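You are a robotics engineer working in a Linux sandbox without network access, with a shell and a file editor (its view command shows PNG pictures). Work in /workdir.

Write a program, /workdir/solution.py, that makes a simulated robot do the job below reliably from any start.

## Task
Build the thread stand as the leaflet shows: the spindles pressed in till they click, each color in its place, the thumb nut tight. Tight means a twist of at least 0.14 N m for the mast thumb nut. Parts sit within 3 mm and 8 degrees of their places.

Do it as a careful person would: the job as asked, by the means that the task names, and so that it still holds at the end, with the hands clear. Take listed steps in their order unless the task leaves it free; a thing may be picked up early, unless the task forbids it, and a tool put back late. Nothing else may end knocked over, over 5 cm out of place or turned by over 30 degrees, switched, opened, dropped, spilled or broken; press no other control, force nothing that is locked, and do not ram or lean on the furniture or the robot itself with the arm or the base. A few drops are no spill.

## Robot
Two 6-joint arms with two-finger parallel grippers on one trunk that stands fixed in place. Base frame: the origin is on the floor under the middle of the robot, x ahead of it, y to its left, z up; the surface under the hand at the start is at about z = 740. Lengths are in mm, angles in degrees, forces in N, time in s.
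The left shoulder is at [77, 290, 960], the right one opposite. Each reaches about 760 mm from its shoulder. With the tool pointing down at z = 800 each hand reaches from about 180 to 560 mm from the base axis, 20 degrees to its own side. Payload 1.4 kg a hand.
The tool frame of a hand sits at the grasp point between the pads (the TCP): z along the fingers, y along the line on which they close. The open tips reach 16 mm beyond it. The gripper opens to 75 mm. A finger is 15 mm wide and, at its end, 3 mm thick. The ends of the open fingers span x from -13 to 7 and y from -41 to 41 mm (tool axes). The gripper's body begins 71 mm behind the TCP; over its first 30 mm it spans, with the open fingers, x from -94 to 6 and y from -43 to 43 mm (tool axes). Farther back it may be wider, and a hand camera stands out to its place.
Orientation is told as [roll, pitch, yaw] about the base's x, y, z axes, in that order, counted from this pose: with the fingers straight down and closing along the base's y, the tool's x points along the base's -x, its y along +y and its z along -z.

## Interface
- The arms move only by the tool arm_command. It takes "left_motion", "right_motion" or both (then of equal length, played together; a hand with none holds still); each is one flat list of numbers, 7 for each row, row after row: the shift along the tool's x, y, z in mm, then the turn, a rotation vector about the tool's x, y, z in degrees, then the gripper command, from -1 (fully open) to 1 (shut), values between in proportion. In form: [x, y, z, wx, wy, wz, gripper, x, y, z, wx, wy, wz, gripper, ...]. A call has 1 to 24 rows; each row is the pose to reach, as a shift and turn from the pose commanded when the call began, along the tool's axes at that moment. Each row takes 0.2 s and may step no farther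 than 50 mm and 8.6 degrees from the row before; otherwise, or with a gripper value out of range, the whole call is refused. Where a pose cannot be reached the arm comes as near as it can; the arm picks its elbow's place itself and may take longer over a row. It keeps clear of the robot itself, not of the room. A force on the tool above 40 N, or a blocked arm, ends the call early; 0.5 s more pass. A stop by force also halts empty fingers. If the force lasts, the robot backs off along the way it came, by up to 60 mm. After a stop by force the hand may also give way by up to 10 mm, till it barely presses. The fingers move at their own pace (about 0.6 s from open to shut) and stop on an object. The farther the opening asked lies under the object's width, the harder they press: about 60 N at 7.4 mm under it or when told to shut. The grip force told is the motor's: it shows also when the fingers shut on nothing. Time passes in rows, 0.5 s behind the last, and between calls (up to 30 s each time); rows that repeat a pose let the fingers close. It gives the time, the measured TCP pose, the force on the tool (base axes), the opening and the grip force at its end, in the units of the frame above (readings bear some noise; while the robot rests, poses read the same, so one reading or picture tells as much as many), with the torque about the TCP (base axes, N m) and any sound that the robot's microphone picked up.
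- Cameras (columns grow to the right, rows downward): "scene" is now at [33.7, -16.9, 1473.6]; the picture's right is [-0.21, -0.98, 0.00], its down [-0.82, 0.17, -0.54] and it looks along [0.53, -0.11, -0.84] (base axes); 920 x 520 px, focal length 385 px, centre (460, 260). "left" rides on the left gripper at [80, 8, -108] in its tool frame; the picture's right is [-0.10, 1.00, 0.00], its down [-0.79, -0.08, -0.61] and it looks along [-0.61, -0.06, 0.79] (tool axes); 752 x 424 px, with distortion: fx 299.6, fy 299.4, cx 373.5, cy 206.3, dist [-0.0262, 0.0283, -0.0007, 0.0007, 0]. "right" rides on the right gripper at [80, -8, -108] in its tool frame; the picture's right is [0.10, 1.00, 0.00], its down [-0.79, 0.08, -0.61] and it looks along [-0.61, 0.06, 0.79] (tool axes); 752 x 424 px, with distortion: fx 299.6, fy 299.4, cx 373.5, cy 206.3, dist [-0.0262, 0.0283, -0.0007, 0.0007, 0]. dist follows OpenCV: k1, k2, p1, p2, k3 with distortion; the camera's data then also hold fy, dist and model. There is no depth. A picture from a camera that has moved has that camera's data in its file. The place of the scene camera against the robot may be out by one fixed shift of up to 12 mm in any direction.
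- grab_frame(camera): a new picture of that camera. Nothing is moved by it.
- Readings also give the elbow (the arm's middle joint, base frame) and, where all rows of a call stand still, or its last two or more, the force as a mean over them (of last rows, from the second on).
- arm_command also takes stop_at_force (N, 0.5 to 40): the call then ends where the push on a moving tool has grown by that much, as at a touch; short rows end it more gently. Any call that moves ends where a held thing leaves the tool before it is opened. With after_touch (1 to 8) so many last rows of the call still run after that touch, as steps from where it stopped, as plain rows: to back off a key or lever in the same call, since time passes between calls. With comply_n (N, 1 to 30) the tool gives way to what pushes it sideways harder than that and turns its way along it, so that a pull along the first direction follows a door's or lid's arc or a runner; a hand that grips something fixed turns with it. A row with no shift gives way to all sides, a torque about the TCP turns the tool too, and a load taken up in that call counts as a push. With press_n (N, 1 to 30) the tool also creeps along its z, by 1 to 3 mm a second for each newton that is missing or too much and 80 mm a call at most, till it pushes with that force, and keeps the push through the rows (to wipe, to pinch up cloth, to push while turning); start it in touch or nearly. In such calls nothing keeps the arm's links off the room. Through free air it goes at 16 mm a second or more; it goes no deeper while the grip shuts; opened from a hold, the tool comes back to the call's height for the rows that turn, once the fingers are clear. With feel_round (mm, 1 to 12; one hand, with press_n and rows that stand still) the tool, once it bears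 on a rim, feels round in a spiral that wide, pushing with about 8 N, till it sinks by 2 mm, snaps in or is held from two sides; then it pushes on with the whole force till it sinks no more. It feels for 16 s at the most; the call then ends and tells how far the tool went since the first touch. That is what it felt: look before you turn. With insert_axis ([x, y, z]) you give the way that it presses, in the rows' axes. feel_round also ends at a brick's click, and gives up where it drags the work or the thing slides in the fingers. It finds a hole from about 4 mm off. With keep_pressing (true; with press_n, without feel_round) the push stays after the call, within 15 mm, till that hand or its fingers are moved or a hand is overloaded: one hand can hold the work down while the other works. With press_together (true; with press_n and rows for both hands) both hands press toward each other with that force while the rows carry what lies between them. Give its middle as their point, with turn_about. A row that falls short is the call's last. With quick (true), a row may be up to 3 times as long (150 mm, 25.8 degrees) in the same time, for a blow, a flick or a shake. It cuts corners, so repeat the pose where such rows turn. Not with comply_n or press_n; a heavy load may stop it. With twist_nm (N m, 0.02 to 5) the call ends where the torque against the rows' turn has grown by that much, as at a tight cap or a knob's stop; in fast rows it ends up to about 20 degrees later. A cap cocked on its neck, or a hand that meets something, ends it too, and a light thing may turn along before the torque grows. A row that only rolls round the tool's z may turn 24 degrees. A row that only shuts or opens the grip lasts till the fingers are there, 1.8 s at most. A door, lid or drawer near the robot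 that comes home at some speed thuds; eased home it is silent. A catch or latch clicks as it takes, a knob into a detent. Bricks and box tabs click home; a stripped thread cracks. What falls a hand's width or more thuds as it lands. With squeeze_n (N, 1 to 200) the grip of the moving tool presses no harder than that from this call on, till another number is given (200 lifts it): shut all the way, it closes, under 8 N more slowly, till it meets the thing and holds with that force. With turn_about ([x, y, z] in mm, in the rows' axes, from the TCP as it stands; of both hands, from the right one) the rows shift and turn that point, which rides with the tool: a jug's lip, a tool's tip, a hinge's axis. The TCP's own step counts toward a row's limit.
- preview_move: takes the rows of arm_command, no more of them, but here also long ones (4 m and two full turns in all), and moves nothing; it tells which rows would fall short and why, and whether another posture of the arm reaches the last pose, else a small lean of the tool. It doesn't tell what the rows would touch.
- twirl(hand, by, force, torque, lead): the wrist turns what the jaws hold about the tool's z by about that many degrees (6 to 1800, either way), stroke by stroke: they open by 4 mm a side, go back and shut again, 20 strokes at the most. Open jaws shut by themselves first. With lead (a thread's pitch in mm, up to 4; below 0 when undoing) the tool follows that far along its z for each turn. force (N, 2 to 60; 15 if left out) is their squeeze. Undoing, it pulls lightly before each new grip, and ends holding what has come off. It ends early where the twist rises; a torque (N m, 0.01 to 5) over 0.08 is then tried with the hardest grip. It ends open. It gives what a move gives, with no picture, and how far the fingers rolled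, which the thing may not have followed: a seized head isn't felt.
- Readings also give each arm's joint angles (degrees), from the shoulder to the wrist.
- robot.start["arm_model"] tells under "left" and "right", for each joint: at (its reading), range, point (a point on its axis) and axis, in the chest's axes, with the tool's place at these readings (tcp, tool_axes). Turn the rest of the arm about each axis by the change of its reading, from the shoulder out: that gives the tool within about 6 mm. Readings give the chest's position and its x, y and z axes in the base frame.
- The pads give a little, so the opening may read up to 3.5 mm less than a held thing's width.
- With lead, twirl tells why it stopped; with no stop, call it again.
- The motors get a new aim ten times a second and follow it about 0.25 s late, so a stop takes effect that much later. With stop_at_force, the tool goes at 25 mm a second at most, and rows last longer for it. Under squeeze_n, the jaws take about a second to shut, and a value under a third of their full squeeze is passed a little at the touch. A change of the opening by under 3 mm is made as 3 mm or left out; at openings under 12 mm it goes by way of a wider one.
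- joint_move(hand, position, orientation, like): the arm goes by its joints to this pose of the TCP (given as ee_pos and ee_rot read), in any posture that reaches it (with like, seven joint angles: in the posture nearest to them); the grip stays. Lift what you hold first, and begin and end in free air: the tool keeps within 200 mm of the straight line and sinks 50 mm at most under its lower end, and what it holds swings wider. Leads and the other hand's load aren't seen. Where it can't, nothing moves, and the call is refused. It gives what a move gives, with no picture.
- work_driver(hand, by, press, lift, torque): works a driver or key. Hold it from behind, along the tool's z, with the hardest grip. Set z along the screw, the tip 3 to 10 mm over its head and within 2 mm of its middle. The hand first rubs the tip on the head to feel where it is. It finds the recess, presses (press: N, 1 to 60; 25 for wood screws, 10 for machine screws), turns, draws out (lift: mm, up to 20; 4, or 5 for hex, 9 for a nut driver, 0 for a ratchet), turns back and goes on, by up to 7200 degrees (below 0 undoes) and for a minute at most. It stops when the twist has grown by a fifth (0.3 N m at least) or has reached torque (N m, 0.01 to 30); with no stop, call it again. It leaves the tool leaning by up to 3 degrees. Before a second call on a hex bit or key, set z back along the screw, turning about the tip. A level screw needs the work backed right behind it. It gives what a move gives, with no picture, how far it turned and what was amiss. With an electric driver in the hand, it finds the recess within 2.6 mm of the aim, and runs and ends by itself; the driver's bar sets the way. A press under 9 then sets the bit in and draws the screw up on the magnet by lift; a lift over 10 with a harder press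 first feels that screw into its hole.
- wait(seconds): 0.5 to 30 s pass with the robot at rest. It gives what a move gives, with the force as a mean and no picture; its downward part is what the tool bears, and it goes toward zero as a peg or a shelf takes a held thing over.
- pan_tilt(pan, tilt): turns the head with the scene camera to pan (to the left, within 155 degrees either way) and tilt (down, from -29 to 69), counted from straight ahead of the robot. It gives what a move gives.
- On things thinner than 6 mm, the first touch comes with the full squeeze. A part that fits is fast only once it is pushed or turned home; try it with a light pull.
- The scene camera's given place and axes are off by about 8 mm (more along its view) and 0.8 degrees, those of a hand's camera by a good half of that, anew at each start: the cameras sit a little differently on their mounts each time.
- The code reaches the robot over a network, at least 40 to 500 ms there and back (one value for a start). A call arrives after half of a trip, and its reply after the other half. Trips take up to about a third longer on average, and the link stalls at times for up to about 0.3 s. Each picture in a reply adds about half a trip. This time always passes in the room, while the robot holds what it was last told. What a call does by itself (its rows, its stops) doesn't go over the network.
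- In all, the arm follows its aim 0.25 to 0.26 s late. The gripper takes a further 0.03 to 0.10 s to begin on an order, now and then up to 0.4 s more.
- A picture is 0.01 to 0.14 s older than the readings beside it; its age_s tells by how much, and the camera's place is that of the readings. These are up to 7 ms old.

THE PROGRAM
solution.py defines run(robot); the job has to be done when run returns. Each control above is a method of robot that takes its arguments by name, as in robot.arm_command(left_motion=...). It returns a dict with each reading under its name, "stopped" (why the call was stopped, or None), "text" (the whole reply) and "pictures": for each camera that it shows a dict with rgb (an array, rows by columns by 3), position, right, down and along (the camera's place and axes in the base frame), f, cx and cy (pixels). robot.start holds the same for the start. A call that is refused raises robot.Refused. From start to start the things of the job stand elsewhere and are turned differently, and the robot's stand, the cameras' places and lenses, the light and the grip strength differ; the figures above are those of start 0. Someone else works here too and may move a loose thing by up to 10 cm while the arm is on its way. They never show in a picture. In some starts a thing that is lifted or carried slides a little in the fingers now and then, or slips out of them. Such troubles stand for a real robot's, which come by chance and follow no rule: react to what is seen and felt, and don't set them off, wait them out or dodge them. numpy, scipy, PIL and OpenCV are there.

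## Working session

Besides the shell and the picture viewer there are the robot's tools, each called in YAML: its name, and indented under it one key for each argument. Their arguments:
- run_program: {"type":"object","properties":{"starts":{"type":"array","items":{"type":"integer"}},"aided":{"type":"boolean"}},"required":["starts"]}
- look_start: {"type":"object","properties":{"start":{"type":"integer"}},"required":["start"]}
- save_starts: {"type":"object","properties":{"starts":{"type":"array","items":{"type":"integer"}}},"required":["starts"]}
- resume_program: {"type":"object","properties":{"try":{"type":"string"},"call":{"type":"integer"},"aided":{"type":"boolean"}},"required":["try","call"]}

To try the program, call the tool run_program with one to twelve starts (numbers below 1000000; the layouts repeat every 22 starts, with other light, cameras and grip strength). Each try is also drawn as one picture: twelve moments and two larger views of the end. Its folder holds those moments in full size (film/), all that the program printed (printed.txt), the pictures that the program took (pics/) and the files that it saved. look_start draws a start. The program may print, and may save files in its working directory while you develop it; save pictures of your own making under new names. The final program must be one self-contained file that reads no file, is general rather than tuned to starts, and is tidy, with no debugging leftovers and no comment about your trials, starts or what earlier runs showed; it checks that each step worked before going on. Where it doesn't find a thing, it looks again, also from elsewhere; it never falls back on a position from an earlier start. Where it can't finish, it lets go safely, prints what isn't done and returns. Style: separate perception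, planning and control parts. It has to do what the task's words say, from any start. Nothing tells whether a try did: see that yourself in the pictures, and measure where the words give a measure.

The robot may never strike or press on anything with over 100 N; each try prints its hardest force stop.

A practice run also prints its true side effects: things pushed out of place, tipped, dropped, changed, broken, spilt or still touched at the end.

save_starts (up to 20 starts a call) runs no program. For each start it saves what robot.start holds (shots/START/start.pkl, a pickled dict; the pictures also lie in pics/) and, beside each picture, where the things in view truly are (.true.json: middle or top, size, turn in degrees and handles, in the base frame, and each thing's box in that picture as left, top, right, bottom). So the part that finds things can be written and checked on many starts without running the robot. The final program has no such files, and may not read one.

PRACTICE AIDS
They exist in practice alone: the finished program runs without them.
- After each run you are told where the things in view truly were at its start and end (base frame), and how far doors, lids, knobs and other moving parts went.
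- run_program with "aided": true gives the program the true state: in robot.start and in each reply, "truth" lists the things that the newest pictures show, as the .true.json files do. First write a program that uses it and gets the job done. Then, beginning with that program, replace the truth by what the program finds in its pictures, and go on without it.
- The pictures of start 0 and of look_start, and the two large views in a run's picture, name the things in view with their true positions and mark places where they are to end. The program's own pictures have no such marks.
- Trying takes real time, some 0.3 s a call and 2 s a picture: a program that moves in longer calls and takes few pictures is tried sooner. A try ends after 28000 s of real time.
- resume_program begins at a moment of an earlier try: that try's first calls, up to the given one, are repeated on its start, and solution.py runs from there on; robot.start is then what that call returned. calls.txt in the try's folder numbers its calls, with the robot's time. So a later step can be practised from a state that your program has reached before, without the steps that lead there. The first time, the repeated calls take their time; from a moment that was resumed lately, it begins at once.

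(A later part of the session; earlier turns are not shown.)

```bash
cd /workdir && cat src/j_sight.py
```

```text
import numpy as np
from a_geometry import *
from c_things import *
from d_fitting import *
from e_calibration import *
from f_world import *
from i_survey import *
from tracing import trace

# ======================================================================== perception: the parts in the hands' cameras

FOUND = 0.33  # the least share of a part's edges that must show where they should
BLURS = (4, 2, 1.2, 0.8)


def likeliest(view, starts, reach, others, count):
    """The bodies and their twists that match the picture best when slid by up to reach mm."""
    scored = []
    for body, twists in starts:
        freedom = body.freedoms[0]
        score, twists = search(view, [body], twists, freedom, reach * view.scale(freedom.pivot), others)
        scored.append((score, body, twists))
    return best_of(scored, count)


class Sighting:
    """Pictures from the arms' cameras, placed by the board, the base and what sits on it. Parts can be fitted in."""

    def __init__(self, world, *arms):
        self.world, self.views, self.hands, self.twists = world, [], {}, {}
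        self.base = Body(BASE, world.base, Freedom(place_of(world.base), world.base_covariance))
        self.parts = {}
        for part in world.seated:
            self.parts[part] = self.seated_body(part, part.place, part.kind.slack)
        self.landmarks = [Body(BOARD, np.eye(4)), self.base, *self.parts.values()]
        for arm in arms:
            self.add(arm)

    def seated_body(self, part, place, slack):
        host = self.parts[place.host] if place.host else self.base
        T = host.T @ place.offset
        return Body(part.shape, T, Freedom(place_of(T), scatter(*slack)), *host.freedoms)

    @property
    def bodies(self):
        return list(dict.fromkeys([*self.landmarks, *self.parts.values()]))

    def add(self, arm):
        """Takes a picture with the arm's camera, and places it by the landmarks that show in it."""
        view = arm.view()
        view.occluders = self.world.grippers(arm)
        fit = self._anchor(arm, view)
        if fit.support() < 0.4 and len(fit.matches()) > 150:
            arm.calibration.loosen(3)
            fit = self._anchor(arm, view)
        holds = fit.support() > 0.3 and len(fit.matches()) > 50
        view.ignored = [body for body in self.landmarks if not holds or fit.support(body) < 0.25]
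        if holds:
            self.twists = {**self.twists, **fit.twists}
        self.views.append(view)
        trace("anchor", self, arm, view, fit)

    def _anchor(self, arm, view):
        self.hands[arm] = Freedom(place_of(arm.tool), arm.calibration.spread())
        view.freedoms = [self.hands[arm]]
        skews = [{self.parts[bar].freedoms[0]: np.r_[0, 0, 0, 0, 0, angle]} for bar in self.world.bars
                 for angle in (-4, -2, 2, 4)]
        laid_out = [part for part in self.world.placed(*self.world.seated) if part.doubt <= 1]
        bodies = self.landmarks + [Body(part.shape, part.T) for part in laid_out]
        return anchor(view, bodies, self.world.occluders(*self.world.seated, *laid_out), skews)

    def _others(self, part):
        landmarks = [(body.shape, displaced(body.T, body.freedoms, self.twists)) for body in self.landmarks]
        return self.world.occluders(part, *self.parts) + landmarks

    def find(self, part, guesses, reach, trials=2):
        """Fits the part in, if a view shows it within reach mm of one of the guesses (a body and its twist)."""
        others = self._others(part)
        starts = [(body, {**self.twists, body.freedoms[0]: twist}) for body, twist in guesses]
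        for view in self.views:
            body, fit = max(((body, Fit([view], [body], twists, others, BLURS, 2.0, only=body.freedoms[:1]))
                             for body, twists in [starts[0], *likeliest(view, starts, reach, others, trials)]),
                            key=lambda pair: pair[1].merit)
            trace("find", self, part, body, fit)
            if fit.support() > FOUND:
                self.parts[part], self.twists = body, fit.twists
                return True
        return False

    def fit(self, twists):
        return Fit(self.views, self.bodies, twists, self.world.occluders(*self.parts), (*BLURS, 0.6), 2.5)

    def conclude(self):
        """Fits everything together, and updates the world and the arms' calibration by it."""
        world, fit = self.world, self.fit(self.twists)
        world.base, world.base_covariance = fit.pose(self.base), fit.covariance(self.base.freedoms[0])
        for part, body in self.parts.items():
            part.T = fit.pose(body)
        for bar in world.bars:
            bar.place.offset = pose(turn_about(Z, world.skew_of(bar)), place_of(bar.place.offset))
        for arm, freedom in self.hands.items():
            if arm.held in self.parts:
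                arm.in_hand = inverse(nudged(arm.tool, fit.twists.get(freedom, np.zeros(6)))) @ arm.held.T
            arm.calibration.learn(fit.twists.get(freedom, np.zeros(6)), fit.covariance(freedom))
            arm.update()
        trace("conclude", self, fit)
        return fit


class HeldSighting(Sighting):
    """Pictures of the part in an arm's hand: from that hand's camera, and then from the other's.

    sights are the lines of sight along which both the part and the stand show.
    """

    def __init__(self, world, arm):
        super().__init__(world, arm)
        self.arm, self.part, self.sights = arm, arm.held, []
        pivot, axes, wobble = place_of(arm.tool), axes_of(arm.tool), self.part.kind.wobble
        body = self._body(arm.tool @ arm.as_gripped, (1.5, 0.6, 1.5), (wobble, 5, wobble))
        known, closing = twist_about(pivot, self.part.T, body.T), axes[:, 1]
        self.turns = [np.r_[0, 0, 0, closing * angle] for angle in sorted(steps(16, 4), key=abs)]
        self.has_moved = not self.find(self.part, [(body, known + each) for each in self.turns], 8)
        if self.has_moved:
            down = unit(closing * closing[2] - Z)
            poses = [pivoted(shifted(self.part.T, drop * down), turn_about(closing, angle), pivot)
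                     for drop in (0, 10, 20) for angle in sorted(steps(48, 6), key=abs)]
            guesses = [(self._body(T, (4, 1, 4), (2 * wobble, 5, 2 * wobble)), np.zeros(6)) for T in poses]
            if not self.find(self.part, guesses, 10, 5):
                raise Mishap(f"the {self.part.name} doesn't show in the hand")
        self.body = self.parts[self.part]

    def _body(self, T, shift, angle):
        tool = self.arm.tool
        slide = Freedom(place_of(tool), scatter(shift, angle, axes_of(tool)))
        return Body(self.part.shape, T, slide, self.hands[self.arm])

    def conclude(self):
        """Also notes if a part that could be stood up and taken anew has slid far in the fingers."""
        arm, fit = self.arm, super().conclude()
        arm.has_slid |= self.part.kind.stands and norm(place_of(inverse(arm.in_hand) - inverse(arm.as_gripped))) > 10
        if self.has_moved:
            arm.as_gripped = arm.in_hand
        return fit

    def add_side_view(self, helper):
        self.add(helper)
        view, fit, slide = self.views[-1], self.fit(self.twists), self.body.freedoms[0]
        if not self.sights or fit.support(self.body, view) < 0.4:
            spread = np.sqrt(self.hands[self.arm].covariance[:3, :3].max())
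            reach, others = 3 * max(spread, 3) * view.scale(self.part.middle), self._others(self.part)
            starts = [{**self.twists, slide: self.twists[slide] + each} for each in self.turns]
            scored = [search(view, [self.body], start, self.hands[self.arm], reach, others) for start in starts]
            fit = max([fit, *map(self.fit, best_of(scored, 2))], key=lambda fit: fit.merit)
        self.twists = fit.twists
        self.sights = [place_of(self.part.T) - view.eye for view in self.views if fit.support(self.body, view) > 0.25
                       and len(fit.matches(view=view)) > len(fit.matches(self.body, view)) + 60]

    @property
    def doubt(self):
        """Within about how many mm the part's place over the stand is known."""
        information = np.eye(3) / 3 ** 2
        for sight in self.sights:
            information += (np.eye(3) - np.outer(unit(sight), unit(sight))) * (600 / norm(sight)) ** 2
        return np.sqrt(np.linalg.eigvalsh(np.linalg.inv(information)[:2, :2]).max())


def lying_body(shape, T, level, doubt, turn_doubt):
    spreads = ((doubt, doubt, 0.4), (0.2, 0.2, turn_doubt)) if level else ((doubt, doubt, 2.0), turn_doubt + 2)
    return Body(shape, T, Freedom(apply(T, shape.middle), scatter(*spreads)))


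def attitudes(world, part):
    """The poses in which a part that was spotted may lie, in groups; each after whether it is level."""
    kind, middle = part.kind, part.middle
    ground = (*middle[:2], world.level_at(middle))
    ring = middle + 0.7 * part.shape.radius * heading(np.arange(8) * 45)
    low = (*middle[:2], min(world.level_at(point) for point in ring))
    groups = [(part.level, [part.T])]
    if min(kind.rests):
        flat = min(kind.rests)
        for turns in bearing(axis_of(part.T)) + (steps(88, 4) if kind is SPINDLE else steps(12, 3)) + [[0], [180]]:
            groups.append((True, [kind.resting(ground, flat, azimuth) for azimuth in turns]))
            groups += [(False, [kind.resting(low, flat + slope, azimuth) for azimuth in turns])
                       for slope in (-25, -10, 10, 25)]
    elif not kind.round:
        for turns in bearing(part.T[:3, 1]) + steps(12, 4) + [[-90], [90]]:
            groups += [(True, [kind.resting(ground, tilt, azimuth) for azimuth in turns]) for tilt in (0, 90, 180)]
            groups += [(False, [kind.lying(low, R @ turn_about(Y, flip)) for R in turn_about(Z, turns) @ turn(slope)])
                       for flip in (0, 180) for slope in 14 * heading(np.arange(4) * 90)]
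    else:
        groups += [(True, [kind.resting(ground, tilt, 0)]) for tilt in ((0,) if kind is BOBBIN else (0, 180))]
        for half in (0, 180):
            turns = range(half, half + 180, 8)
            groups.append((True, [kind.resting(ground, max(kind.rests), azimuth) for azimuth in turns]))
            for tilt in range(16, 90 if kind is BOBBIN else 130, 16):
                turns = np.arange(half, half + 180, 16 / np.sin(np.radians(tilt)))
                groups.append((False, [kind.resting(low, tilt, azimuth) for azimuth in turns]))
    return groups


def lengthwise(shape, T):
    return T[:3, np.ptp(shape.bounds, axis=0).argmax()]


def slid_along(views, shape, T):
    """The pose along its own length at which a long shape fits the views best."""
    return clearest(views, shape, shifted(T, np.outer(steps(0.8 * shape.radius, 1.5), lengthwise(shape, T))))


def swept(views, shape, T, normal):
    """The pose at which a long shape fits the views best when it is turned and shifted in a plane through it."""
    along = lengthwise(shape, T)
    aside = unit(np.cross(normal, along))
    offsets, angles = grid(steps(40, 1.2), steps(20, 0.7))
    middle = apply(T, shape.middle)
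    poses = shifted(pivoted(T, turn_about(unit(normal), angles), middle), np.outer(offsets, aside))
    return slid_along(views, shape, clearest(views, shape, poses))


class Candidate:
    """A way in which a spotted part may lie, fitted to all the pictures of it."""

    def __init__(self, world, part, views, body, twists, is_level):
        others = world.occluders(part) + [(BASE, world.base)]
        fit = Fit(views, [body], twists, others, BLURS, 2.0)
        self.body, self.twists, self.is_level, self.T = body, fit.twists, is_level, fit.pose(body)
        self.middle, self.supports = apply(self.T, part.shape.middle), [fit.support(view=view) for view in views]
        self.is_missed = any(len(fit.matches(view=view)) > 50 and fit.support(view=view) < 0.15 for view in views)
        solids = [(BASE, world.base), *world.clutter,
                  *((other.shape, other.T) for other in world.placed(part) if other.doubt <= 2)]
        has_room = min(shape.distance(apply(inverse(T), self.middle)) for shape, T in solids) > 2
        if part.kind.long and len(views) > 1:  # it has to rest on something
            has_room &= abs(min(part.shape.gaps(self.T[None], *each)[0] for each in solids[:1] + world.supports())) < 5
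        self.colours = [colour_match(view.at(displaced(view.camera, view.freedoms, fit.twists)), part, self.T, others)
                        for view in views if shows_colour(view, part, self.T)]
        is_plausible = has_room and max(self.colours, default=1) > 0.4
        stray = max(norm(self.middle - part.middle) - 60 * part.kind.long, 0) / (35 + part.shape.radius / 2)
        weight = (1.15 if is_level else 1) * np.exp(-stray ** 2)
        self.evidence = is_plausible * weight * max((fit.matches() - 0.2).sum() - 0.3 * fit.values @ fit.values, 0)


class Recognition:
    """Finds out how a part that was only spotted lies, by pictures from more and more sides."""

    LOOKS = 3

    def __init__(self, world, part):
        self.world, self.part, self.views, self.candidates = world, part, [], []

    @property
    def focus(self):
        """Where to look next."""
        return self.part.middle

    @property
    def sights(self):
        """The directions that the next line of sight should cross."""
        return [self.focus - view.eye for view in self.views]

    def add(self, view):
        self.views.append(view)
        self._weigh([(each.body, each.twists, each.is_level) for each in self.candidates[:8]] + self._starts())
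        trace("recognise", self)

    def _weigh(self, starts, kept=()):
        candidates = [*kept, *(Candidate(self.world, self.part, self.views, *start) for start in starts)]
        self.candidates = sorted(candidates, key=lambda each: -each.evidence)

    def _starts(self):
        return [self._start(*group, 10 + self.part.shape.radius / 2) for group in attitudes(self.world, self.part)]

    def _start(self, is_level, poses, reach=0):
        """Fits the part to the newest view, from the likeliest of the poses."""
        shape, view = self.part.shape, self.views[-1]
        others = self.world.occluders(self.part) + [(BASE, self.world.base)]
        spreads = scatter((12, 12, 0.6), (0.3, 0.3, 5)) if is_level else scatter((12, 12, 4), 8)
        guesses = [(Body(shape, T, Freedom(apply(T, shape.middle), spreads)), {}) for T in poses]
        (body, twists), = likeliest(view, guesses, reach, others, 1)
        return body, Fit([view], [body], twists, others, BLURS, 2.0, only=body.freedoms).twists, is_level

    @property
    def best(self):
        return self.candidates[0]

    @property
    def lead(self):
        """By what share the best candidate is ahead of those that truly differ from it."""
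        best, widest = self.best, 160 if self.part.kind is BOBBIN else 181
        rivals = [each.evidence for each in self.candidates
                  if 20 < angle_between(axis_of(each.T), axis_of(best.T)) < widest
                  or norm(each.middle - best.middle) > 8]
        return (best.evidence - max(rivals, default=0)) / max(best.evidence, 1)

    @property
    def is_sure(self):
        best = self.best
        is_slender = self.part.kind is SPINDLE  # any straight edge in the room matches much of it
        needed = max(len(self.views) * (30 if is_slender or self.lead > 0.45 else 47), 52)
        if best.is_missed or not best.colours or best.evidence < needed:
            return False
        if len(self.views) == 1:
            return best.is_level and best.supports[0] > 0.48 and self.lead > 0.2
        support = sorted(best.supports)[-2]
        least_lead = 0.27 if is_slender and support < 0.52 else 0.08 if len(self.views) == 2 else 0.02
        return support > 0.38 and self.lead > least_lead

    @property
    def is_hopeless(self):
        return not self.best.evidence or max(self.best.supports) < 0.2 + 0.1 * len(self.views)


class LongRecognition(Recognition):
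    """The same for a long part, which any long edge resembles, and whose ends tell which way round it lies."""

    LOOKS = 5

    @property
    def focus(self):
        if not self.views:
            return self.part.middle
        shape = self.part.shape
        return self.best.middle - (-1) ** len(self.views) * 0.6 * shape.radius * lengthwise(shape, self.best.T)

    @property
    def sights(self):
        return super().sights[-1:] or [lengthwise(self.part.shape, self.part.T)]

    def add(self, view):
        world = self.world
        known = [(BOARD, np.eye(4)), (BOARD_FOOT, np.eye(4)), (BASE, world.base), *world.occluders(self.part)]
        super().add(view.without_edges_of(known))
        best, along = self.best, lengthwise(self.part.shape, self.best.T)
        turned = pivoted(best.T, turn_about(unit(Z - along[2] * along), (0, 180)), best.middle)
        self._weigh([self._start(best.is_level, [slid_along(self.views, self.part.shape, T)]) for T in turned],
                    self.candidates)
        trace("recognise", self)

    def _starts(self):
        shape = self.part.shape
        guesses = [(is_level, swept(self.views[-1:], shape, poses[len(poses) // 2], Z))
                   for is_level, poses in attitudes(self.world, self.part)]
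        for each in self.candidates[:4]:
            sight = each.middle - self.views[np.argmax(each.supports)].eye
            guesses.append((False, swept(self.views, shape, each.T, np.cross(sight, lengthwise(shape, each.T)))))
        return [self._start(is_level, [T]) for is_level, T in guesses]

    @property
    def is_sure(self):
        best = self.best
        return (len(self.views) > 1 and not best.is_missed and sorted(best.supports)[-2] > 0.45
                and best.evidence > 45 * len(self.views) and self.lead * best.evidence > 15)

    @property
    def is_hopeless(self):
        return self.best.evidence < 40 * len(self.views) - 25


def placed_view(world, arm):
    """A new picture from the arm's camera, at its true pose as far as that can be told."""
    sighting = Sighting(world, arm)
    sighting.conclude()
    view = sighting.views[0].at(arm.tool @ arm.mount)
    view.freedoms = [Freedom(place_of(arm.tool), arm.calibration.spread())]
    return view


def see_lying(world, arm, part):
    """Corrects the pose of a loose part by a new picture. Tells whether it is still there."""
    sighting = Sighting(world, arm)
    body = lying_body(part.shape, part.T, part.level, part.doubt + 1, 2)
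    found = sighting.find(part, [(body, np.zeros(6))], part.doubt + 8)
    sighting.conclude()
    if found:
        part.doubt = 2.0
    return found


def see_held(world, arm):
    """Corrects how the part lies in the arm's hand."""
    HeldSighting(world, arm).conclude()


def sits_in_place(world, arms, part, place):
    """Whether the part shows in its place about as well as anywhere above it. Where it shows, its pose is corrected."""
    sighting = Sighting(world, *arms)
    loose, home = (sighting.seated_body(part, place, slack) for slack in (((2, 2, 8), 3), ((0.7, 0.7, 0.7), 2)))
    guesses = [(loose, np.r_[0, 0, height, 0, 0, 0]) for height in np.arange(0, part.kind.entry + 1, 4)]
    if not sighting.find(part, guesses, 3):
        return False
    fit = sighting.conclude()
    part.level, part.doubt = False, 2.0
    others = world.occluders(part) + [(BASE, world.base)]
    at_home = Fit(sighting.views, [home], fit.twists, others, BLURS[1:], 2.5, only=home.freedoms[:1])
    miss = difference(part.T, world.pose_of(place))
    trace("note", "seated", part.name, miss, fit.support(loose), at_home.support(), difference(at_home.pose(home), world.pose_of(place)))
    is_down = abs(miss[2]) < 2 or at_home.support() > fit.support(loose) - 0.06
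    return is_down and norm(miss[:2]) < 3 and norm(miss[3:5]) < 7


def seen_in_place(world, arm):
    """The seated parts that show in their places in a new picture."""
    sighting = Sighting(world, arm)
    fit = sighting.conclude()
    trace("note", "shown", [(part.name, round(fit.support(body), 2)) for part, body in sighting.parts.items()])
    return [part for part, body in sighting.parts.items() if fit.support(body) > 0.25]


def see_stand(world, arm, part=None):
    """Updates the arm's calibration and the stand's pose. Tells whether the seated part, or the base, shows."""
    sighting = Sighting(world, arm)
    return sighting.conclude().support(sighting.parts[part] if part else sighting.base) > FOUND
```

```bash
cd /workdir && cat src/m_fitting_in.py; cat dev/inject.py dev/cp.py dev/sm.sh dev/lg.sh
```

```text
import numpy as np
from l_finding import *
from tracing import trace

# ======================================================================== control: putting the parts together

SNUG, TIGHT = 0.11, 0.2  # N m


def measure_held(world, arm, place, looks, is_posted):
    """Corrects where the held part is over its place, by its hand's camera and up to so many looks of the other's.

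    Tells whether it showed from two sides.
    """
    part, helper = arm.held, other_arm(world, arm)
    foot = apply(world.pose_of(place), (part.kind.entry + HOVER + part.shape.bounds[0][2]) * Z)
    sighting, tried = HeldSighting(world, arm), [foot - place_of(arm.tool @ arm.mount)]
    for look in range(looks):
        if look or not is_posted:
            is_moved = post_lookout(world, [helper], foot, subjects=[part, place.host], sights=tried, elevation=35.0,
                                    distance=180.0)
            if look and not is_moved:
                break
        sighting.add_side_view(helper)
        tried = [*sighting.sights, foot - sighting.views[-1].eye]
        if sighting.doubt < 0.55:
            break
    sighting.conclude()
    check_grip(arm)
    trace("note", "measured", len(sighting.views), len(sighting.sights), round(sighting.doubt, 2))
    if looks > 1 and sighting.doubt > 1.5:
        arm.calibration.loosen(9)
        if not sighting.sights:
            raise Mishap("the stand isn't where it was")
    return sighting.doubt <= 1.5


def line_up(world, arm, place):
    """Sets the held part right over its place. Gives the pose that it is to go down to."""
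    part, hover, goal = arm.held, arm.held.kind.entry + HOVER, world.pose_of(place)
    if norm(place_of(part.T - raised(goal, hover))) > 15:
        carry_over(world, arm, goal, hover + 10)
    for attempt in range(4):
        is_sure = measure_held(world, arm, place, 3 if attempt else 1, attempt > 0)
        goal = part.kind.like(world.pose_of(place), part.T)
        miss = difference(raised(goal, hover), part.T)
        trace("line_up", arm, part, miss, "")
        arm.settle(raised(goal, hover))
        if attempt and is_sure and norm(miss[:2]) < 3.5 and norm(miss[3:]) < 2.5:
            break
    return goal


def holding_at(arm, goal, height):
    """The tool's pose when the held part is so high over the goal."""
    return raised(goal, height) @ inverse(arm.in_hand)


def rubbing(arm, aim, force, radius, rounds):
    """Aims that press the held part down where this aim has it, and lead it round that place."""
    count = 8 * rounds + 1
    outward = np.minimum(np.linspace(0.6, 1, count), np.arange(count)[::-1])[:, None] * heading(45.0 * np.arange(count))
    return arm.loaded(shifted(aim, radius * outward), force * (0.4 * outward - Z))


def tap_in(arm, goal, entry):
    """Lowers the held part onto an opening, in the middle and then round it, till it goes in. Else it lifts it off."""
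    kind = arm.held.kind
    if height_over(goal, arm.lead) < entry - 2.5:
        return True
    arm.settle(raised(goal, entry + HOVER))
    spots = [np.zeros(3)] * 3 + list(1.1 * heading(np.arange(5) * 144)) + list(2.2 * heading(30 + np.arange(7) * 154))
    way = (place_of(raised(goal, entry - 1.5)) - place_of(arm.lead)) * (0.7, 0.7, 1)
    touching = nudged(arm.aim, difference(arm.calibration.reading_for(shifted(arm.tool, way)), arm.reading))
    above = arm.aim
    for tap, spot in enumerate(spots):
        descent = nudged(above, np.outer(eased(norm(place_of(touching - above)) / 3), difference(touching, above)))
        pressing = arm.loaded(touching, -kind.touch * np.outer((0.35, 0.7, 1), Z))
        arm.must_play(np.r_[[above], descent, pressing, rubbing(arm, touching, kind.touch, 1.0, min(tap, 1))])
        trace("bear", arm, goal)
        if height_over(goal, arm.lead) < entry - 2.5:
            return True
        landed = place_of(arm.lead) - place_of(raised(goal, height_over(goal, arm.lead)))
        touching = shifted(touching, 0.8 * (spot - landed))
        above = shifted(touching, 6 * Z)
    arm.glide(holding_at(arm, goal, kind.entry + HOVER), pace=3.0)
    return False


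def slide_home(arm, goal):
    """Lowers a part that has entered till it sits. Tells whether it does, by the arm's readings."""
    arm.glide(holding_at(arm, goal, -1.5), pace=6.0)
    trace("slid", arm, goal)
    for firmness in (1.0, 1.5, 2.0, 2.5):
        height = height_over(goal, arm.lead)
        if height < 1.5:
            break
        centre = arm.calibration.reading_for(holding_at(arm, goal, height - 1))
        arm.must_play(rubbing(arm, centre, firmness * arm.held.kind.touch, firmness, 2))
        trace("rub", arm, goal)
    return height_over(goal, arm.lead) < 3.0 and norm(place_of(arm.lead - goal)[:2]) < 4


def is_well_in(world, arm, place):
    """Whether the cameras show the held part so far in its place that it is safer let go than drawn out."""
    arm.relax()
    measure_held(world, arm, place, 1, True)
    miss = difference(arm.held.T, world.pose_of(place))
    trace("note", "well in?", miss)
    return norm(miss[:2]) < 4 and miss[2] < 0.6 * arm.held.kind.entries[-1]


def is_fast(arm):
    """Whether the held part stays down under a light pull."""
    start, low = arm.aim, arm.lead
    arm.must_play(arm.loaded(arm.reading, np.outer((0.5, 1, 1.5, 2, 2.5, 2.5), Z)))
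    rise = height_over(low, arm.lead)
    trace("note", "pulled", rise)
    arm.nudge(difference(start, arm.aim), pace=4.0)
    return rise < 2.5


def click_in(arm, goal):
    """Pushes the held part down its axis, harder each time, till it clicks. Tells whether it went home."""
    shares = np.r_[eased(7), 1, 1, 1, 1 - eased(6)]
    for force in (24, 30, 35):
        if arm.link.has_heard_click:
            return True
        arm.play(arm.loaded(arm.reading, -np.outer(np.maximum(shares * force, 3), axis_of(goal))))
        trace("pressed", arm, goal)
    return arm.link.has_heard_click or is_fast(arm)


def enter(world, arm, place):
    """Brings the held part into the mouth of its place. Gives the pose that it is to go down to.

    A cone's wide mouth needs no feeling for.
    """
    part = arm.held
    for _ in range(2):
        goal = line_up(world, arm, place)
        world.base_was_touched()
        if part.kind is CONE or all(tap_in(arm, goal, entry) for entry in part.kind.entries):
            return goal
    raise Mishap(f"the {part.name} doesn't go in")


def stands_in(world, part, place):
    """Whether the part is in line with its place, and some way in."""
    miss = difference(part.T, part.kind.like(world.pose_of(place), part.T))
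    return norm(miss[:2]) < 5 and miss[2] < part.kind.entry - 2 and norm(miss[3:5]) < 20


def put_in(world, arm, place):
    """Fits the held part to its place and lets go.

    A hand that pressed a spindle from the side would shove the base; it only sets it in, to be taken anew from above.
    """
    part = arm.held
    arm.link.heard.clear()
    was_in = part.has_to_click and stands_in(world, part, place)
    goal = part.kind.like(world.pose_of(place), part.T) if was_in else enter(world, arm, place)
    if was_in or part.has_to_click and angle_between(axis_of(arm.tool), -Z) < 52:
        world.base_was_touched()
        if not click_in(arm, goal):
            raise Mishap(f"the {part.name} doesn't click")
        part.has_to_click = False
    elif slide_home(arm, goal) or is_well_in(world, arm, place):
        part.has_to_click &= not arm.link.has_heard_click
    else:
        raise Mishap(f"the {part.name} sticks on its way in")
    let_go(arm)
    part.level, part.doubt = False, 12.0


def centre_bar(world, bar, skew):
    """Turns the bar within its play to this skew from the base, by shutting two fingers on one of its wires."""
    goal = pose(turn_about(Z, skew) @ axes_of(world.base), place_of(bar.T))
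    plan = plan_pinch(world, bar, goal)
    if plan is None:
        raise Mishap("no hand can get at the guide bar's wires")
    arm, tool = plan
    park(world, other_arm(world, arm))
    arm.open_to(PINCH_OPENING)
    travel(world, arm, backed(tool, BACK_OFF))
    for distance in (20, 0):
        see_stand(world, arm)
        tool = shifted(tool, place_of(bar.T) - place_of(goal))
        goal = pose(axes_of(goal), place_of(bar.T))
        arm.glide(backed(tool, distance), pace=5.0)
    arm.settle(tool, across=0.8, along=3.0)
    arm.close(20)
    arm.open_to(PINCH_OPENING)
    arm.glide(backed(tool, BACK_OFF), pace=6.0)
    see_stand(world, arm)
    trace("note", "bar", world.skew_of(bar))


class Screwing:
    """Turns the nut on its thread, stroke by stroke."""

    OPENING = 42.0

    def __init__(self, world, nut):
        self.world, self.nut, self.bar = world, nut, nut.place.host
        plan = plan_strokes(world, nut)
        if plan is None:
            raise Mishap("no hand can turn the thumb nut")
        self.arm, self.grip, self.first, self.last = plan
        self.angle = self.halfway = (self.first + self.last) / 2

    def _tools(self, angles):
        return pose(turn_about(Z, angles), place_of(self.nut.T)) @ self.grip.holding

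    @property
    def gap(self):
        return height_over(self.bar.T, self.nut.T) - BAR_THICKNESS

    def look(self):
        """Corrects where the nut is; from halfway through a stroke if the bar hides it from here."""
        if see_stand(self.world, self.arm, self.nut):
            self.nut.place.offset = at(0, 0, BAR_THICKNESS + self.gap)
            trace("gap", self)
        elif self.angle != self.halfway:
            angle = self.angle
            self.swing(self.halfway)
            self.look()
            self.swing(angle)
        else:
            self.world.unseat(self.nut)
            raise Mishap("the thumb nut doesn't show on the mast")

    def approach(self):
        """Brings the open fingers round the nut in mid-stroke, where the arm has most room, and turns them back."""
        park(self.world, other_arm(self.world, self.arm))
        self.arm.open_to(self.OPENING)
        travel(self.world, self.arm, backed(self._tools(self.halfway), BACK_OFF))
        for distance in (20, 0):
            self.look()
            self.arm.glide(backed(self._tools(self.halfway), distance), pace=5.0)
        self.swing((self.halfway + self.first) / 2)
        self.look()
        self.swing(self.first)

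    def swing(self, angle):
        angles = self.angle + (angle - self.angle) * eased(abs(angle - self.angle) / 6)
        self.arm.must_play(self.arm.calibration.reading_for(self._tools(angles)))
        self.angle = angle

    def leave(self):
        self.swing(self.halfway)
        self.arm.glide(backed(self.arm.tool, BACK_OFF), pace=6.0)

    def stroke(self, squeeze, torque, span):
        """Grips the nut, turns it by span degrees at most and goes back.

        Gives the angle at which it resisted with the torque; infinity if it didn't.
        """
        arm, start = self.arm, self._tools(self.first)
        arm.settle(start, across=1.5, along=1.5, tries=3)
        angles = self.first + max(self.last - self.first, -span) * eased(13.3)
        aims = arm.calibration.reading_for(self._tools(angles))
        has_resisted = arm.close_and_twist(squeeze, aims, torque)
        trace("stroke", self, squeeze, has_resisted)
        if not self.grip.fits(arm.opening):
            raise Mishap("the fingers missed the thumb nut")
        reached = norm(difference(aims, arm.reading)[:, 3:]).argmin()
        arm.open_to(self.OPENING, aims[reached::-1])
        return self.first - angles[reached] if has_resisted else np.inf

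    def run_down(self, gap):
        """Spins the nut with a light grip till it is within gap mm of the bar, or resists."""
        for _ in range(14):
            self.look()
            strokes = int(np.clip((self.gap - gap) / 0.5, 1, 4))
            if self.gap < gap or any(self.stroke(20, SNUG, 120) < 120 for _ in range(strokes)) and self.gap < 1.5:
                return
        raise Mishap("the thumb nut doesn't go down its thread")

    def tighten(self):
        """Turns the nut home, then on in short strokes till it stands fast against well over the twist asked for."""
        for _ in range(10):
            if self.stroke(20, SNUG, 120) < 120:
                break
            self.look()
        for squeeze in (32, 32, 32, 38, 38, 44, 44, 50, 50, 60):
            self.look()
            if self.stroke(squeeze, TIGHT, 25) < 9:
                return self.look()
        raise Mishap("the thumb nut doesn't get tight")
"drops parts on purpose, to try the recovery"
import sys;sys.path[:0]=['/workdir/src','/workdir/dev']
import n_job,tracing,traceback
from n_job import *
LOW=[.05]
def install(drops,seed):
    rng=np.random.default_rng(seed);follow=Arm.follow
    def dropping(self,route):
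        p=self.held
        if p and drops.get(p.kind.name,0)>0 and sys._getframe(2).f_code.co_name=='carry_over':
            drops[p.kind.name]-=1;p.dropped=1
            route=[self.chain.nearest(self.aim),*route[1:]]
            qs=np.concatenate([np.linspace(a,b,int(norm(b-a)/2)+2)[:-1] for a,b in zip(route,route[1:])]+[[route[-1]]]);k=int(rng.uniform(LOW[0],.98)*len(qs))
            self.play(self.chain.forward(qs[:k+1])[0])
            tracing.log('INJECT drop',p.name,p.middle.round())
            self.grip=float(1-2*(self.opening+5)/75);rest=np.r_[qs[k:k+4],[qs[min(k+3,len(qs)-1)]]*2];aims=self.chain.forward(rest)[0]
            self._send(inverse(self.aim)@aims);self.aim=aims[-1]
            self.close(20)
            tracing.log('INJECT failed to drop')
            return follow(self,[route[0],route[-1]])
        return follow(self,route)
    Arm.follow=dropping
def run_with(robot,drops,body):
    install(drops,int(abs(robot.start['left_ee_pos'][0]*10+robot.start['right_ee_pos'][1]*1000)))
    job=Job(tracing.Spy(robot));w=job.world;job.to_do+=['x']*9
    try: body(job,w,job.get_ready());print('done')
    except Exception as e: tracing.log(traceback.format_exc());print('FAILED',repr(e))
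    finally: job.finish();tracing.log('END',tracing.STATE['clock']);tracing.save()
def spindles(job,w,c):
    job.awkward=[];job.fit(MAST,[Place(MAST_SEAT)]);n_job.ATTEMPTS=6
    for s in SPINDLE_SEATS:
        try: job.fit(SPINDLE,[Place(s)])
        except Mishap as e:
            print('FAILED',e);job.finish();w.parts=[p for p in w.parts if p.place or not getattr(p,'dropped',0)]
def rounds(job,w,c):
    n_job.ATTEMPTS=6;job.fit(BOBBIN,[Place(BOBBIN_SEAT)]);job.fit(MAST,[Place(MAST_SEAT)]);sp=job.fit(SPINDLE,[Place(s) for s in SPINDLE_SEATS])
    hs=job.fit(HOLDER,[Place(at(0,0,COLLAR),s) for s in sp]);job.fit(CONE,[Place(at(0,0,FLANGE),h) for h in hs],c)
def masts(job,w,c):
    n_job.ATTEMPTS=14;job.awkward=[];job.fit(BOBBIN,[Place(BOBBIN_SEAT)]);job.fit(MAST,[Place(MAST_SEAT)])
def tall(job,w,c):
    n_job.ATTEMPTS=8
    job.awkward=[];mast,=job.fit(MAST,[Place(MAST_SEAT)]);bar,=job.fit(BAR,[Place(at(0,0,MAST_SHOULDER),mast)]);nut,=(p for p in w.parts if p.kind is NUT)
    job.persist(job.install,nut,Place(at(0,0,BAR_THICKNESS+THREAD_START),bar))
"load a checkpoint offline"
import sys,glob,types
sys.path[:0]=['/workdir/src','/workdir/dev']
from n_job import *
import tracing,n_job
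tracing.STATE['file']=sys.stdout
class Dummy:
    Refused=Exception;start={}
def load(run,n):
    d=sorted(glob.glob(f'/workdir/runs/{run}'))[-1]
    job=tracing.restore(Dummy(),f'{d}/cp_{n}.pkl')
    for a in job.world.arms: a.snags=getattr(a,'snags',[])
    return job,job.world
def names(world,*without):
    return ['table','board','bearers','base']+['clutter']*len(world.clutter)+['trunk','beyond']+[p.name for p in world.placed(*without)]+[a.name+x for a in world.arms if a not in without for x in(' hand',' forearm')]
def show_gaps(arm,world,q):
    obs=[(*s,0.) for s in world.supports()]+world.obstacles(arm,arm.held);T=arm.tools_at(q[None]);fg=forearm_gaps(arm,q[None],obs)[:,0]
    print(q.round(),'slack %.0f'%arm.chain.slack(q),place_of(T[0]).round(),[(n,round(float(arm.shape.gaps(T,o,w,40.)[0])),round(float(f)),d) for n,(o,w,d),f in zip(names(world,arm,arm.held),obs,fg) if min(arm.shape.gaps(T,o,w,40.)[0],f)<20+d])
def why(arm,world,part,T,tool,opening,rise):
    hand=hand_shape(arm.side,opening);wo=[part,*world.arms];obs=[(*s,0) for s in world.supports()]+world.obstacles(*wo)
    for n,st in (('at',tool),('back',backed(tool,50)),('up',shifted(tool,rise*Z)),('back20',backed(tool,20))):
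        q=arm.postures_for(st[None]);print(n,q[0].round(),'slack %.1f'%arm.chain.slack(q)[0],'self %.1f'%hand.gaps(st[None],part.shape,T,9.)[0],'fore %.0f'%forearm_gaps(arm,q,obs).min(),[(k,round(float(g),1)) for k,(o,w,d) in zip(names(world,*wo),obs) if (g:=hand.gaps(st[None],o,w,9.)[0])<9])
#!/bin/bash
# sm.sh NNN : summary of a batch
for d in /workdir/runs/$1_start*; do
echo "== $(basename $d): $(tail -1 $d/log.txt | cut -c1-40) | steps $(grep -c STEP $d/log.txt) taps $(grep -c ' bear' $d/log.txt) rubs $(grep -c ' rub ' $d/log.txt) staged $(grep -c set_down $d/log.txt) | $(cat $d/printed.txt | tail -3 | cut -c1-200)"
grep "MISHAP\|moved?\|thud\|crack\|Error" $d/log.txt | sed 's/  */ /g; s/; the commanded pose is now the measured one//' | cut -c1-${2:-150} | head -${3:-8}
done
#!/bin/bash
# lg.sh [run-glob] [grep -v pattern]
d=$(ls -d /workdir/runs/${1:-*} | tail -1); sed 's/  */ /g; s/\[ /[/g; s/ \]/]/g' $d/log.txt | grep -v "${2:-zzzz}" | cut -c1-${3:-200}
```

```bash
cd /workdir && dev/sm.sh 047 170 40; cat runs/047_start19/printed.txt | tail -20
```

```text
== 047_start13: #399 END 1037.1 | steps 3 taps 6 rubs 0 staged 1 | Trouble: the right arm has no free way.
Trouble: the right arm has no free way.
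FAILED Mishap('the right arm has no free way')
#69 MISHAP the mast slipped out of the left hand @ check_hold < play < must_play < close < dropping < travel < carry_over < line_up < enter < put_in < install
#125 MISHAP the mast slipped out of the right hand @ check_hold < play < must_play < close < dropping < travel < carry_over < line_up < enter < put_in < install
#203 ! arm_command heard: thud
#204 MISHAP the guide bar slipped out of the right hand @ check_hold < play < must_play < close < dropping < travel < carry_over < line_up < enter < put_in < install
#232 MISHAP the guide bar slipped out of the right hand @ check_hold < play < must_play < close < dropping < travel < carry_over < line_up < enter < put_in < install
#290 moved? cone holder
#310 ! arm_command heard: thud
#311 MISHAP the thumb nut slipped out of the right hand @ check_hold < play < must_play < close < dropping < travel < carry_over < line_up < enter < put_in < install
#350 MISHAP the left arm has no free way @ travel < shove < make_room < fetch < install
#357 MISHAP the right arm has no free way @ travel < shove < make_room < fetch < install
#365 MISHAP the right arm has no free way @ travel < shove < make_room < fetch < install
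#373 MISHAP the right arm has no free way @ travel < shove < make_room < fetch < install
#383 MISHAP the left arm has no free way @ travel < shove < make_room < fetch < install
#389 MISHAP the right arm has no free way @ travel < shove < make_room < fetch < install
#397 MISHAP the right arm has no free way @ travel < shove < make_room < fetch < install
== 047_start19: #673 END 1826.5 | steps 1 taps 0 rubs 0 staged 1 | Trouble: no hand can get at the mast.
Trouble: no hand can get at the mast.
FAILED Mishap('no hand can get at the mast')
#73 MISHAP the mast slipped out of the left hand @ check_hold < play < must_play < close < dropping < travel < carry_over < line_up < enter < put_in < install
#77 moved? guide bar
#77 moved? bobbin
#251 MISHAP no hand can get at the mast @ make_room < fetch < install
#320 MISHAP no hand can get at the mast @ make_room < fetch < install
#324 moved? yellow cone
#336 MISHAP no hand can get at the mast @ make_room < fetch < install
#399 MISHAP no hand can get at the mast @ make_room < fetch < install
#556 MISHAP the mast doesn't show anywhere @ search_for < make_sure_of < bring_within_reach < fetch < install
#645 MISHAP no hand can get at the mast @ make_room < fetch < install
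#649 moved? cone holder
#669 MISHAP no hand can get at the mast @ make_room < fetch < install
== 047_start4: #702 END 1891.2 | steps 3 taps 3 rubs 0 staged 6 | Trouble: no hand can get at the thumb nut.
Trouble: the thumb nut doesn't show anywhere.
FAILED Mishap("the thumb nut doesn't show anywhere")
#62 moved? cone holder
#80 ! arm_command heard: thud
#81 MISHAP the mast slipped out of the left hand @ check_hold < play < must_play < close < dropping < travel < carry_over < line_up < enter < put_in < install
#143 MISHAP the mast slipped out of the left hand @ check_hold < play < must_play < close < dropping < travel < carry_over < line_up < enter < put_in < install
#219 MISHAP the guide bar slipped out of the right hand @ check_hold < play < must_play < close < dropping < travel < carry_over < line_up < enter < put_in < install
#222 moved? bobbin
#249 ! arm_command heard: thud
#250 MISHAP the guide bar slipped out of the right hand @ check_hold < play < must_play < close < dropping < travel < carry_over < line_up < enter < put_in < install
#253 moved? bobbin
#280 MISHAP the guide bar lies badly in the hand @ set_down < fetch < install
#281 MISHAP the guide bar lies badly in the hand @ carry_over < line_up < enter < put_in < install
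#436 ! arm_command heard: thud
#437 MISHAP the thumb nut slipped out of the right hand @ check_hold < play < must_play < close < dropping < travel < carry_over < line_up < enter < put_in < install
#447 moved? thumb nut
#518 MISHAP the left arm has no free way @ travel < shove < make_room < fetch < install
#525 moved? cone holder
#538 MISHAP the left arm has no free way @ travel < shove < make_room < fetch < install
#549 MISHAP the left arm has no free way @ travel < shove < make_room < fetch < install
#572 MISHAP no hand can get at the thumb nut @ make_room < fetch < install
#628 MISHAP the thumb nut doesn't show anywhere @ search_for < make_sure_of < bring_within_reach < fetch < install
#636 MISHAP no hand can get at the thumb nut @ make_room < fetch < install
#700 MISHAP the thumb nut doesn't show anywhere @ search_for < make_sure_of < bring_within_reach < fetch < install
== 047_start8: #161 END 375.7 | steps 1 taps 0 rubs 0 staged 3 | Trouble: the mast slipped out of the left hand.
Trouble: the mast slipped out of the left hand.
FAILED Mishap('the mast slipped out of the left hand')
#62 MISHAP the mast slipped out of the left hand @ check_hold < play < must_play < close < dropping < travel < carry_over < line_up < enter < put_in < install
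#85 MISHAP the mast lies badly in the hand @ set_down < fetch < install
#86 MISHAP the mast lies badly in the hand @ carry_over < line_up < enter < put_in < install
#87 MISHAP the mast lies badly in the hand @ carry_over < line_up < enter < put_in < install
#123 MISHAP the mast lies badly in the hand @ carry_over < line_up < enter < put_in < install
#124 MISHAP the mast lies badly in the hand @ carry_over < line_up < enter < put_in < install
#132 MISHAP the mast slipped out of the left hand @ check_hold < play < must_play < nudge < correct < shift < set_down < put_aside < recover
#159 MISHAP the mast slipped out of the left hand @ check_hold < play < must_play < close < dropping < travel < carry_over < line_up < enter < put_in < install
Trouble: the mast slipped out of the left hand.
Trouble: no hand can get at the mast.
Trouble: no hand can get at the mast.
Trouble: no hand can get at the mast.
Trouble: no hand can get at the mast.
Trouble: the mast doesn't show anywhere.
Trouble: no hand can get at the mast.
Trouble: no hand can get at the mast.
FAILED Mishap('no hand can get at the mast')
```

```bash
cd /workdir && dev/lg.sh "047_start19" "anchor\|conclude\|lookout\| look \| base \| fit " 200 | grep "PLAN\|MISHAP\|INJECT\|DRAG\|STEP\|thud"; ls runs/047_start19 | head -40; cat dev/tracing.py | head -120
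```

```text
#50 STEP ready clock 116.5 real 127 cpu 35
#54 PLAN mast [134. 184. 14.] left final=True cost 7.4 az0 tilt36 lean36 hold az0 tilt90 lean0 to [39. -0. 10.]
#71 INJECT drop mast [68. 60. 191.]
#73 MISHAP the mast slipped out of the left hand @ check_hold < play < must_play < close < dropping < travel < carry_over < line_up < enter < put_in < install
#251 PLAN mast [222. -278. -2.] None
#251 MISHAP no hand can get at the mast @ make_room < fetch < install
#296 PLAN mast [221. -280. -1.] None
#296 DRAG mast [221. -280. -1.] right az-6 tilt50 lean15 [-10. 40. 0.]
#320 PLAN mast [213. -252. -3.] None
#320 MISHAP no hand can get at the mast @ make_room < fetch < install
#336 PLAN mast [213. -252. -3.] None
#336 MISHAP no hand can get at the mast @ make_room < fetch < install
#399 PLAN mast [210. -249. -4.] None
#399 MISHAP no hand can get at the mast @ make_room < fetch < install
#419 PLAN mast [218. -236. -3.] None
#419 DRAG mast [218. -236. -3.] right az-6 tilt48 lean0 [-5. 66. 0.]
#440 PLAN mast [206. -189. -3.] None
#440 DRAG mast [206. -189. -3.] right az-1 tilt48 lean0 [-10. 40. 0.]
#556 MISHAP the mast doesn't show anywhere @ search_for < make_sure_of < bring_within_reach < fetch < install
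#608 PLAN mast [256. 341. 1.] None
#612 DRAG cone holder [224. 233. 3.] left az-17 tilt59 lean0 [-18. 41. 0.]
#625 PLAN cone holder [206. 264. 3.] left final=False cost 0.6 az-10 tilt50 lean-0 hold az0 tilt50 lean0 to [-29. 505. -11.]
#645 PLAN mast [256. 341. 1.] None
#645 MISHAP no hand can get at the mast @ make_room < fetch < install
#669 PLAN mast [255. 295. 2.] None
#669 MISHAP no hand can get at the mast @ make_room < fetch < install
calls.txt
cp_251.pkl
cp_320.pkl
cp_336.pkl
cp_399.pkl
cp_50.pkl
cp_556.pkl
cp_645.pkl
cp_669.pkl
cp_73.pkl
film
film.png
log.txt
pics
printed.txt
shots.pkl
solution.py
"development traces"
import time,pickle,numpy as np,cv2,traceback,sys
np.set_printoptions(precision=2,suppress=True,linewidth=200)
from a_geometry import *
STATE={'truth':[],'n':0,'origin':np.zeros(3),'file':None,'t0':time.time(),'clock':0}
SHOTS=[]
def log(*a):
    if STATE['file'] is None: STATE['file']=open('log.txt','w',buffering=1)
    print(f"#{STATE['n']}",*a,file=STATE['file'])
NAMES={'bobbin':'wound bobbin','thumb nut':'mast thumb nut','mast':'square mast'}
def truth_of(part,T=None):
    T=part.T if T is None else T
    if T is None: return None
    ts=[t for t in STATE['truth'] if 'centre' in t and (t['name']==NAMES.get(part.name,part.name) or part.colour and t['name']==part.colour+' thread cone')]
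    return min(ts,key=lambda t:norm(np.array(t['centre'])-STATE['origin']-apply(T,part.shape.middle))) if ts else None
def err(part,T=None):
    t=truth_of(part,T)
    if not t: return ''
    T=part.T if T is None else T;m=part.shape.middle if part.kind.name!='cone' else np.array([0,0,29.])
    return f"err{(apply(T,m)-(np.array(t['centre'])-STATE['origin'])).round(1)} tilt {angle_between(axis_of(T),Z):.1f}/{t['tilt']}"
def tru(*names): return ' '.join(f"{t['name'].split()[-1]}{np.array(t['centre'])-STATE['origin']} y{t['yaw']} t{t['tilt']}" for t in STATE['truth'] if t['name'] in names)
def dump(view,items,tag):
    SHOTS.append(dict(jpg=cv2.imencode('.jpg',view.rgb.astype(np.uint8),[cv2.IMWRITE_JPEG_QUALITY,96,cv2.IMWRITE_JPEG_SAMPLING_FACTOR,cv2.IMWRITE_JPEG_SAMPLING_FACTOR_444])[1],camera=view.camera,focal=view.focal,centre=view.centre,dist=view.distortion,blocked=np.packbits(view.blocked),tag=f"{tag}#{STATE['n']}",cam='hand',items=items,truth=STATE['truth'],origin=STATE['origin'],occ=[T for s,T in view.occluders]));view.shot=len(SHOTS)-1
def save(): pickle.dump(SHOTS,open('shots.pkl','wb'))
def desc(T):
    z=axis_of(T);return f"az{bearing(z):.0f} tilt{angle_between(z,-Z):.0f} lean{np.degrees(np.arcsin(T[2,1])):.0f}"
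def push(self):
    _, points, axes = self.chain.forward(self.posture);levers = np.cross(axes, place_of(self.reading) - points) / 1000
    return axes_of(self.calibration.robot_base) @ np.linalg.solve(levers.T @ (levers / self.STIFFNESS[:, None]) * 1000, place_of(self.aim) - place_of(self.reading))
def state(arm,goal):
    d=difference(arm.lead,goal).round(1);return f"off{d} push{push(arm).round(1)} F{arm.read('ft_force')} w{arm.opening}"
def checkpoint(job,name):
    from c_things import Kind,Grip,BOBBIN,NUT,HOLDER,CONE,SPINDLE,MAST,BAR
    K=[BOBBIN,NUT,HOLDER,CONE,SPINDLE,MAST,BAR];link=job.link;r=link.robot;link.robot=None;rd=link.readings;link.readings=None
    class P(pickle.Pickler):
        def persistent_id(s,o):
            if isinstance(o,Kind): return ('k',o.name)
            for k in K:
                if o is k.shape: return ('s',k.name)
    P(open(f'cp_{name}.pkl','wb')).dump((job,STATE['origin'],STATE['n']));link.robot=r;link.readings=rd
def restore(robot,path):
    from c_things import BOBBIN,NUT,HOLDER,CONE,SPINDLE,MAST,BAR
    class U(pickle.Unpickler):
        def persistent_load(s,i): k=[k for k in (BOBBIN,NUT,HOLDER,CONE,SPINDLE,MAST,BAR) if k.name==i[1]][0];return k if i[0]=='k' else k.shape
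    job,o,STATE['n']=U(open(path,'rb')).load();job.link.robot=Spy(robot);STATE['origin']=o;job.link.readings=robot.start;return job
def trace(what,*a):
    if what=='anchor':
        sg,arm,view,f=a;dump(view,[],arm.name[0]);view.arm=arm
        log('   look',view.shot,arm.name[0],'sup',' '.join(f'{f.support(b):.2f}/{len(f.matches(b))}' for b in sg.bodies if len(f.matches(b))),'ign',len(view.ignored),'tw',f.twists.get(view.freedoms[0],np.zeros(6)).round(1))
    elif what=='find':
        sg,part,body,f=a
        if f.support()<.4: log('  WEAK find',part.name,'sup %.2f n %d'%(f.support(),len(f.matches())),err(part,f.pose(body)))
        sg.subject=part
    elif what=='recognise':
        r=a[0];part=r.part;b=r.best
        for v in r.views:
            if hasattr(v,'shot'): SHOTS[v.shot]['items']=[i for i in SHOTS[v.shot]['items'] if i[0]=='base']+[(part.kind.name,b.T)]
        log('  recognise',part.name,[getattr(v,'shot',0) for v in r.views],'sup',np.array(b.supports),'lvl',b.is_level,'lead %.2f ev %.0f'%(r.lead,b.evidence),'SURE' if r.is_sure else '-',b.middle.round(),err(part,b.T))
    elif what=='conclude':
        sg,f=a
        for v in sg.views:
            SHOTS[v.shot]['camera']=v.arm.tool@v.arm.mount;SHOTS[v.shot]['items']=[('base',sg.world.base)]+[(p.kind.name,p.T) for p in sg.world.placed()]
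        p=getattr(sg,'subject',None)
        if p in sg.parts:
            b=sg.parts[p];log('   fit',p.name,[v.shot for v in sg.views],' '.join(f'{f.support(b,v):.2f}/{len(f.matches(b,v))}' for v in sg.views),f.twists[b.freedoms[0]].round(1),err(p),'base',difference(sg.world.base,np.eye(4))[[0,1,5]].round(1))
    elif what=='lookout': z=axis_of(a[2]);log('   lookout',a[0].name[0],'cost %.1f az %.0f tilt %.0f'%(a[1],bearing(z),angle_between(z,-Z)),place_of(a[2]).round(),'legs',a[3] and len(a[3])-1)
    elif what=='closed': log('  closed',a[1].name,'w',a[0].opening,'g',a[0].read('grip_force'),'off',difference(a[0].tool,a[2]).round(1))
    elif what=='line_up': log('  line_up',a[1].name,'miss',a[2].round(1),a[3])
    elif what in('bear','turn','rub','slid','pressed'): log(' ',what,state(*a[:2]),*a[2:])
    elif what=='plan':
        p,t=a;log(' PLAN',p.name,p.middle.round(),t and f"{t.arm.name} final={t.final} cost {t.cost:.1f} {desc(p.T@t.tool_on_part)} hold {desc(t.grip.holding)} to {place_of(t.goal).round()}")
    elif what=='drag': log('  DRAG',a[0].name,a[0].middle.round(),a[1].name,desc(a[2]),a[3].round())
    elif what=='set_down': log('  set_down',a[0].name,err(a[0]))
    elif what=='gap': log('  gap %.2f'%a[0].gap,'skew %.1f'%difference(a[0].bar.T,a[0].world.base)[5],tru('mast thumb nut','guide bar','thread stand base'))
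    elif what=='stroke': s=a[0];log('  stroke',*a[1:],'turned %.0f'%(bearing(axis_of(s.arm.tool))-s.first),'dz %.1f'%(s.arm.tool-s._tools(s.first))[2,3],'M',s.arm.read('ft_torque'),'w',s.arm.opening)
    elif what=='step': log('STEP',a[1],'clock',STATE['clock'],'real %.0f'%(time.time()-STATE['t0']),'cpu %.0f'%time.process_time());checkpoint(a[0],STATE['n']);save()
    elif what=='mishap': log('MISHAP',a[1] if type(a[1]).__name__=='Mishap' else 'Error '+repr(a[1]),'@',' < '.join(f.name for f in traceback.extract_tb(a[1].__traceback__)[:0:-1]));checkpoint(a[0],STATE['n']);save()
    else: log(' ',*a)
class Spy:
    KNOWN=('left','right','chest','head','clock','text','truth','pictures','arm_model','taken')
    def __init__(s,robot):
        s.robot=robot;s.start=robot.start;s.Refused=robot.Refused;STATE['truth']=robot.start.get('truth') or [];s.prev={};s.orient()
    def orient(s):
        for t in STATE['truth']:
            if t['name']=='square mast' and not STATE['origin'].any(): b=t['centre'];STATE['origin']=np.array([b[0]-133.5,round((b[1]-185)/10)*10,751.])
    def __getattr__(s,name):
        def call(**k):
            try: r=getattr(s.robot,name)(**k)
            finally: STATE['n']+=1
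            STATE['truth']=r.get('truth') or STATE['truth'];STATE['clock']=r.get('clock',STATE['clock']);s.orient()
            if name!='grab_frame':
                extra=[l for l in r['text'].split('\n') if l and (not l.startswith(s.KNOWN) or l.startswith(('left hand','right hand')))]
                if extra: log('  !',name,*[e[:260] for e in extra])
            return r
        return call
def resumed(robot,path,body):
    import n_job
    job=restore(robot,path)
    for p in job.world.parts:
        for k,v in dict(backdrop=None,lost_at=np.zeros(3),dead_ends=[]).items():
            if not hasattr(p,k): setattr(p,k,v)
    for a in job.world.arms:
        a.update()
        if not hasattr(a,'snags'): a.snags=[]
    try: body(job,job.world)
    except Exception: log(traceback.format_exc());print(traceback.format_exc())
    finally: log('END',STATE['clock']);save()
def cont(job,w,upto=None):
    "continues the job from a checkpoint"
    from n_job import BOBBIN,MAST,SPINDLE,HOLDER,CONE,BAR,NUT,Place,at,BOBBIN_SEAT,MAST_SEAT,SPINDLE_SEATS,COLLAR,FLANGE,MAST_SHOULDER,BAR_THICKNESS,THREAD_START,unseen_parts,Mishap
    import n_job;job.to_do+=['x']*9
    def fit(kind,places,colours=None):
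        done=[p for p in w.seated if p.kind is kind];n=len(done)
        r=done+job.fit(kind,places[n:],colours and colours[n:])
        if kind.name==upto: raise StopIteration
        return r
    try:
        fit(BOBBIN,[Place(BOBBIN_SEAT)]);mast,=fit(MAST,[Place(MAST_SEAT)]);sp=fit(SPINDLE,[Place(s) for s in SPINDLE_SEATS])
        hs=fit(HOLDER,[Place(at(0,0,COLLAR),s) for s in sp]);fit(CONE,[Place(at(0,0,FLANGE),h) for h in hs],[p.colour for p in w.parts if p.kind is CONE])
        bar,=fit(BAR,[Place(at(0,0,MAST_SHOULDER),mast)]);nut,=(p for p in w.parts if p.kind is NUT)
```

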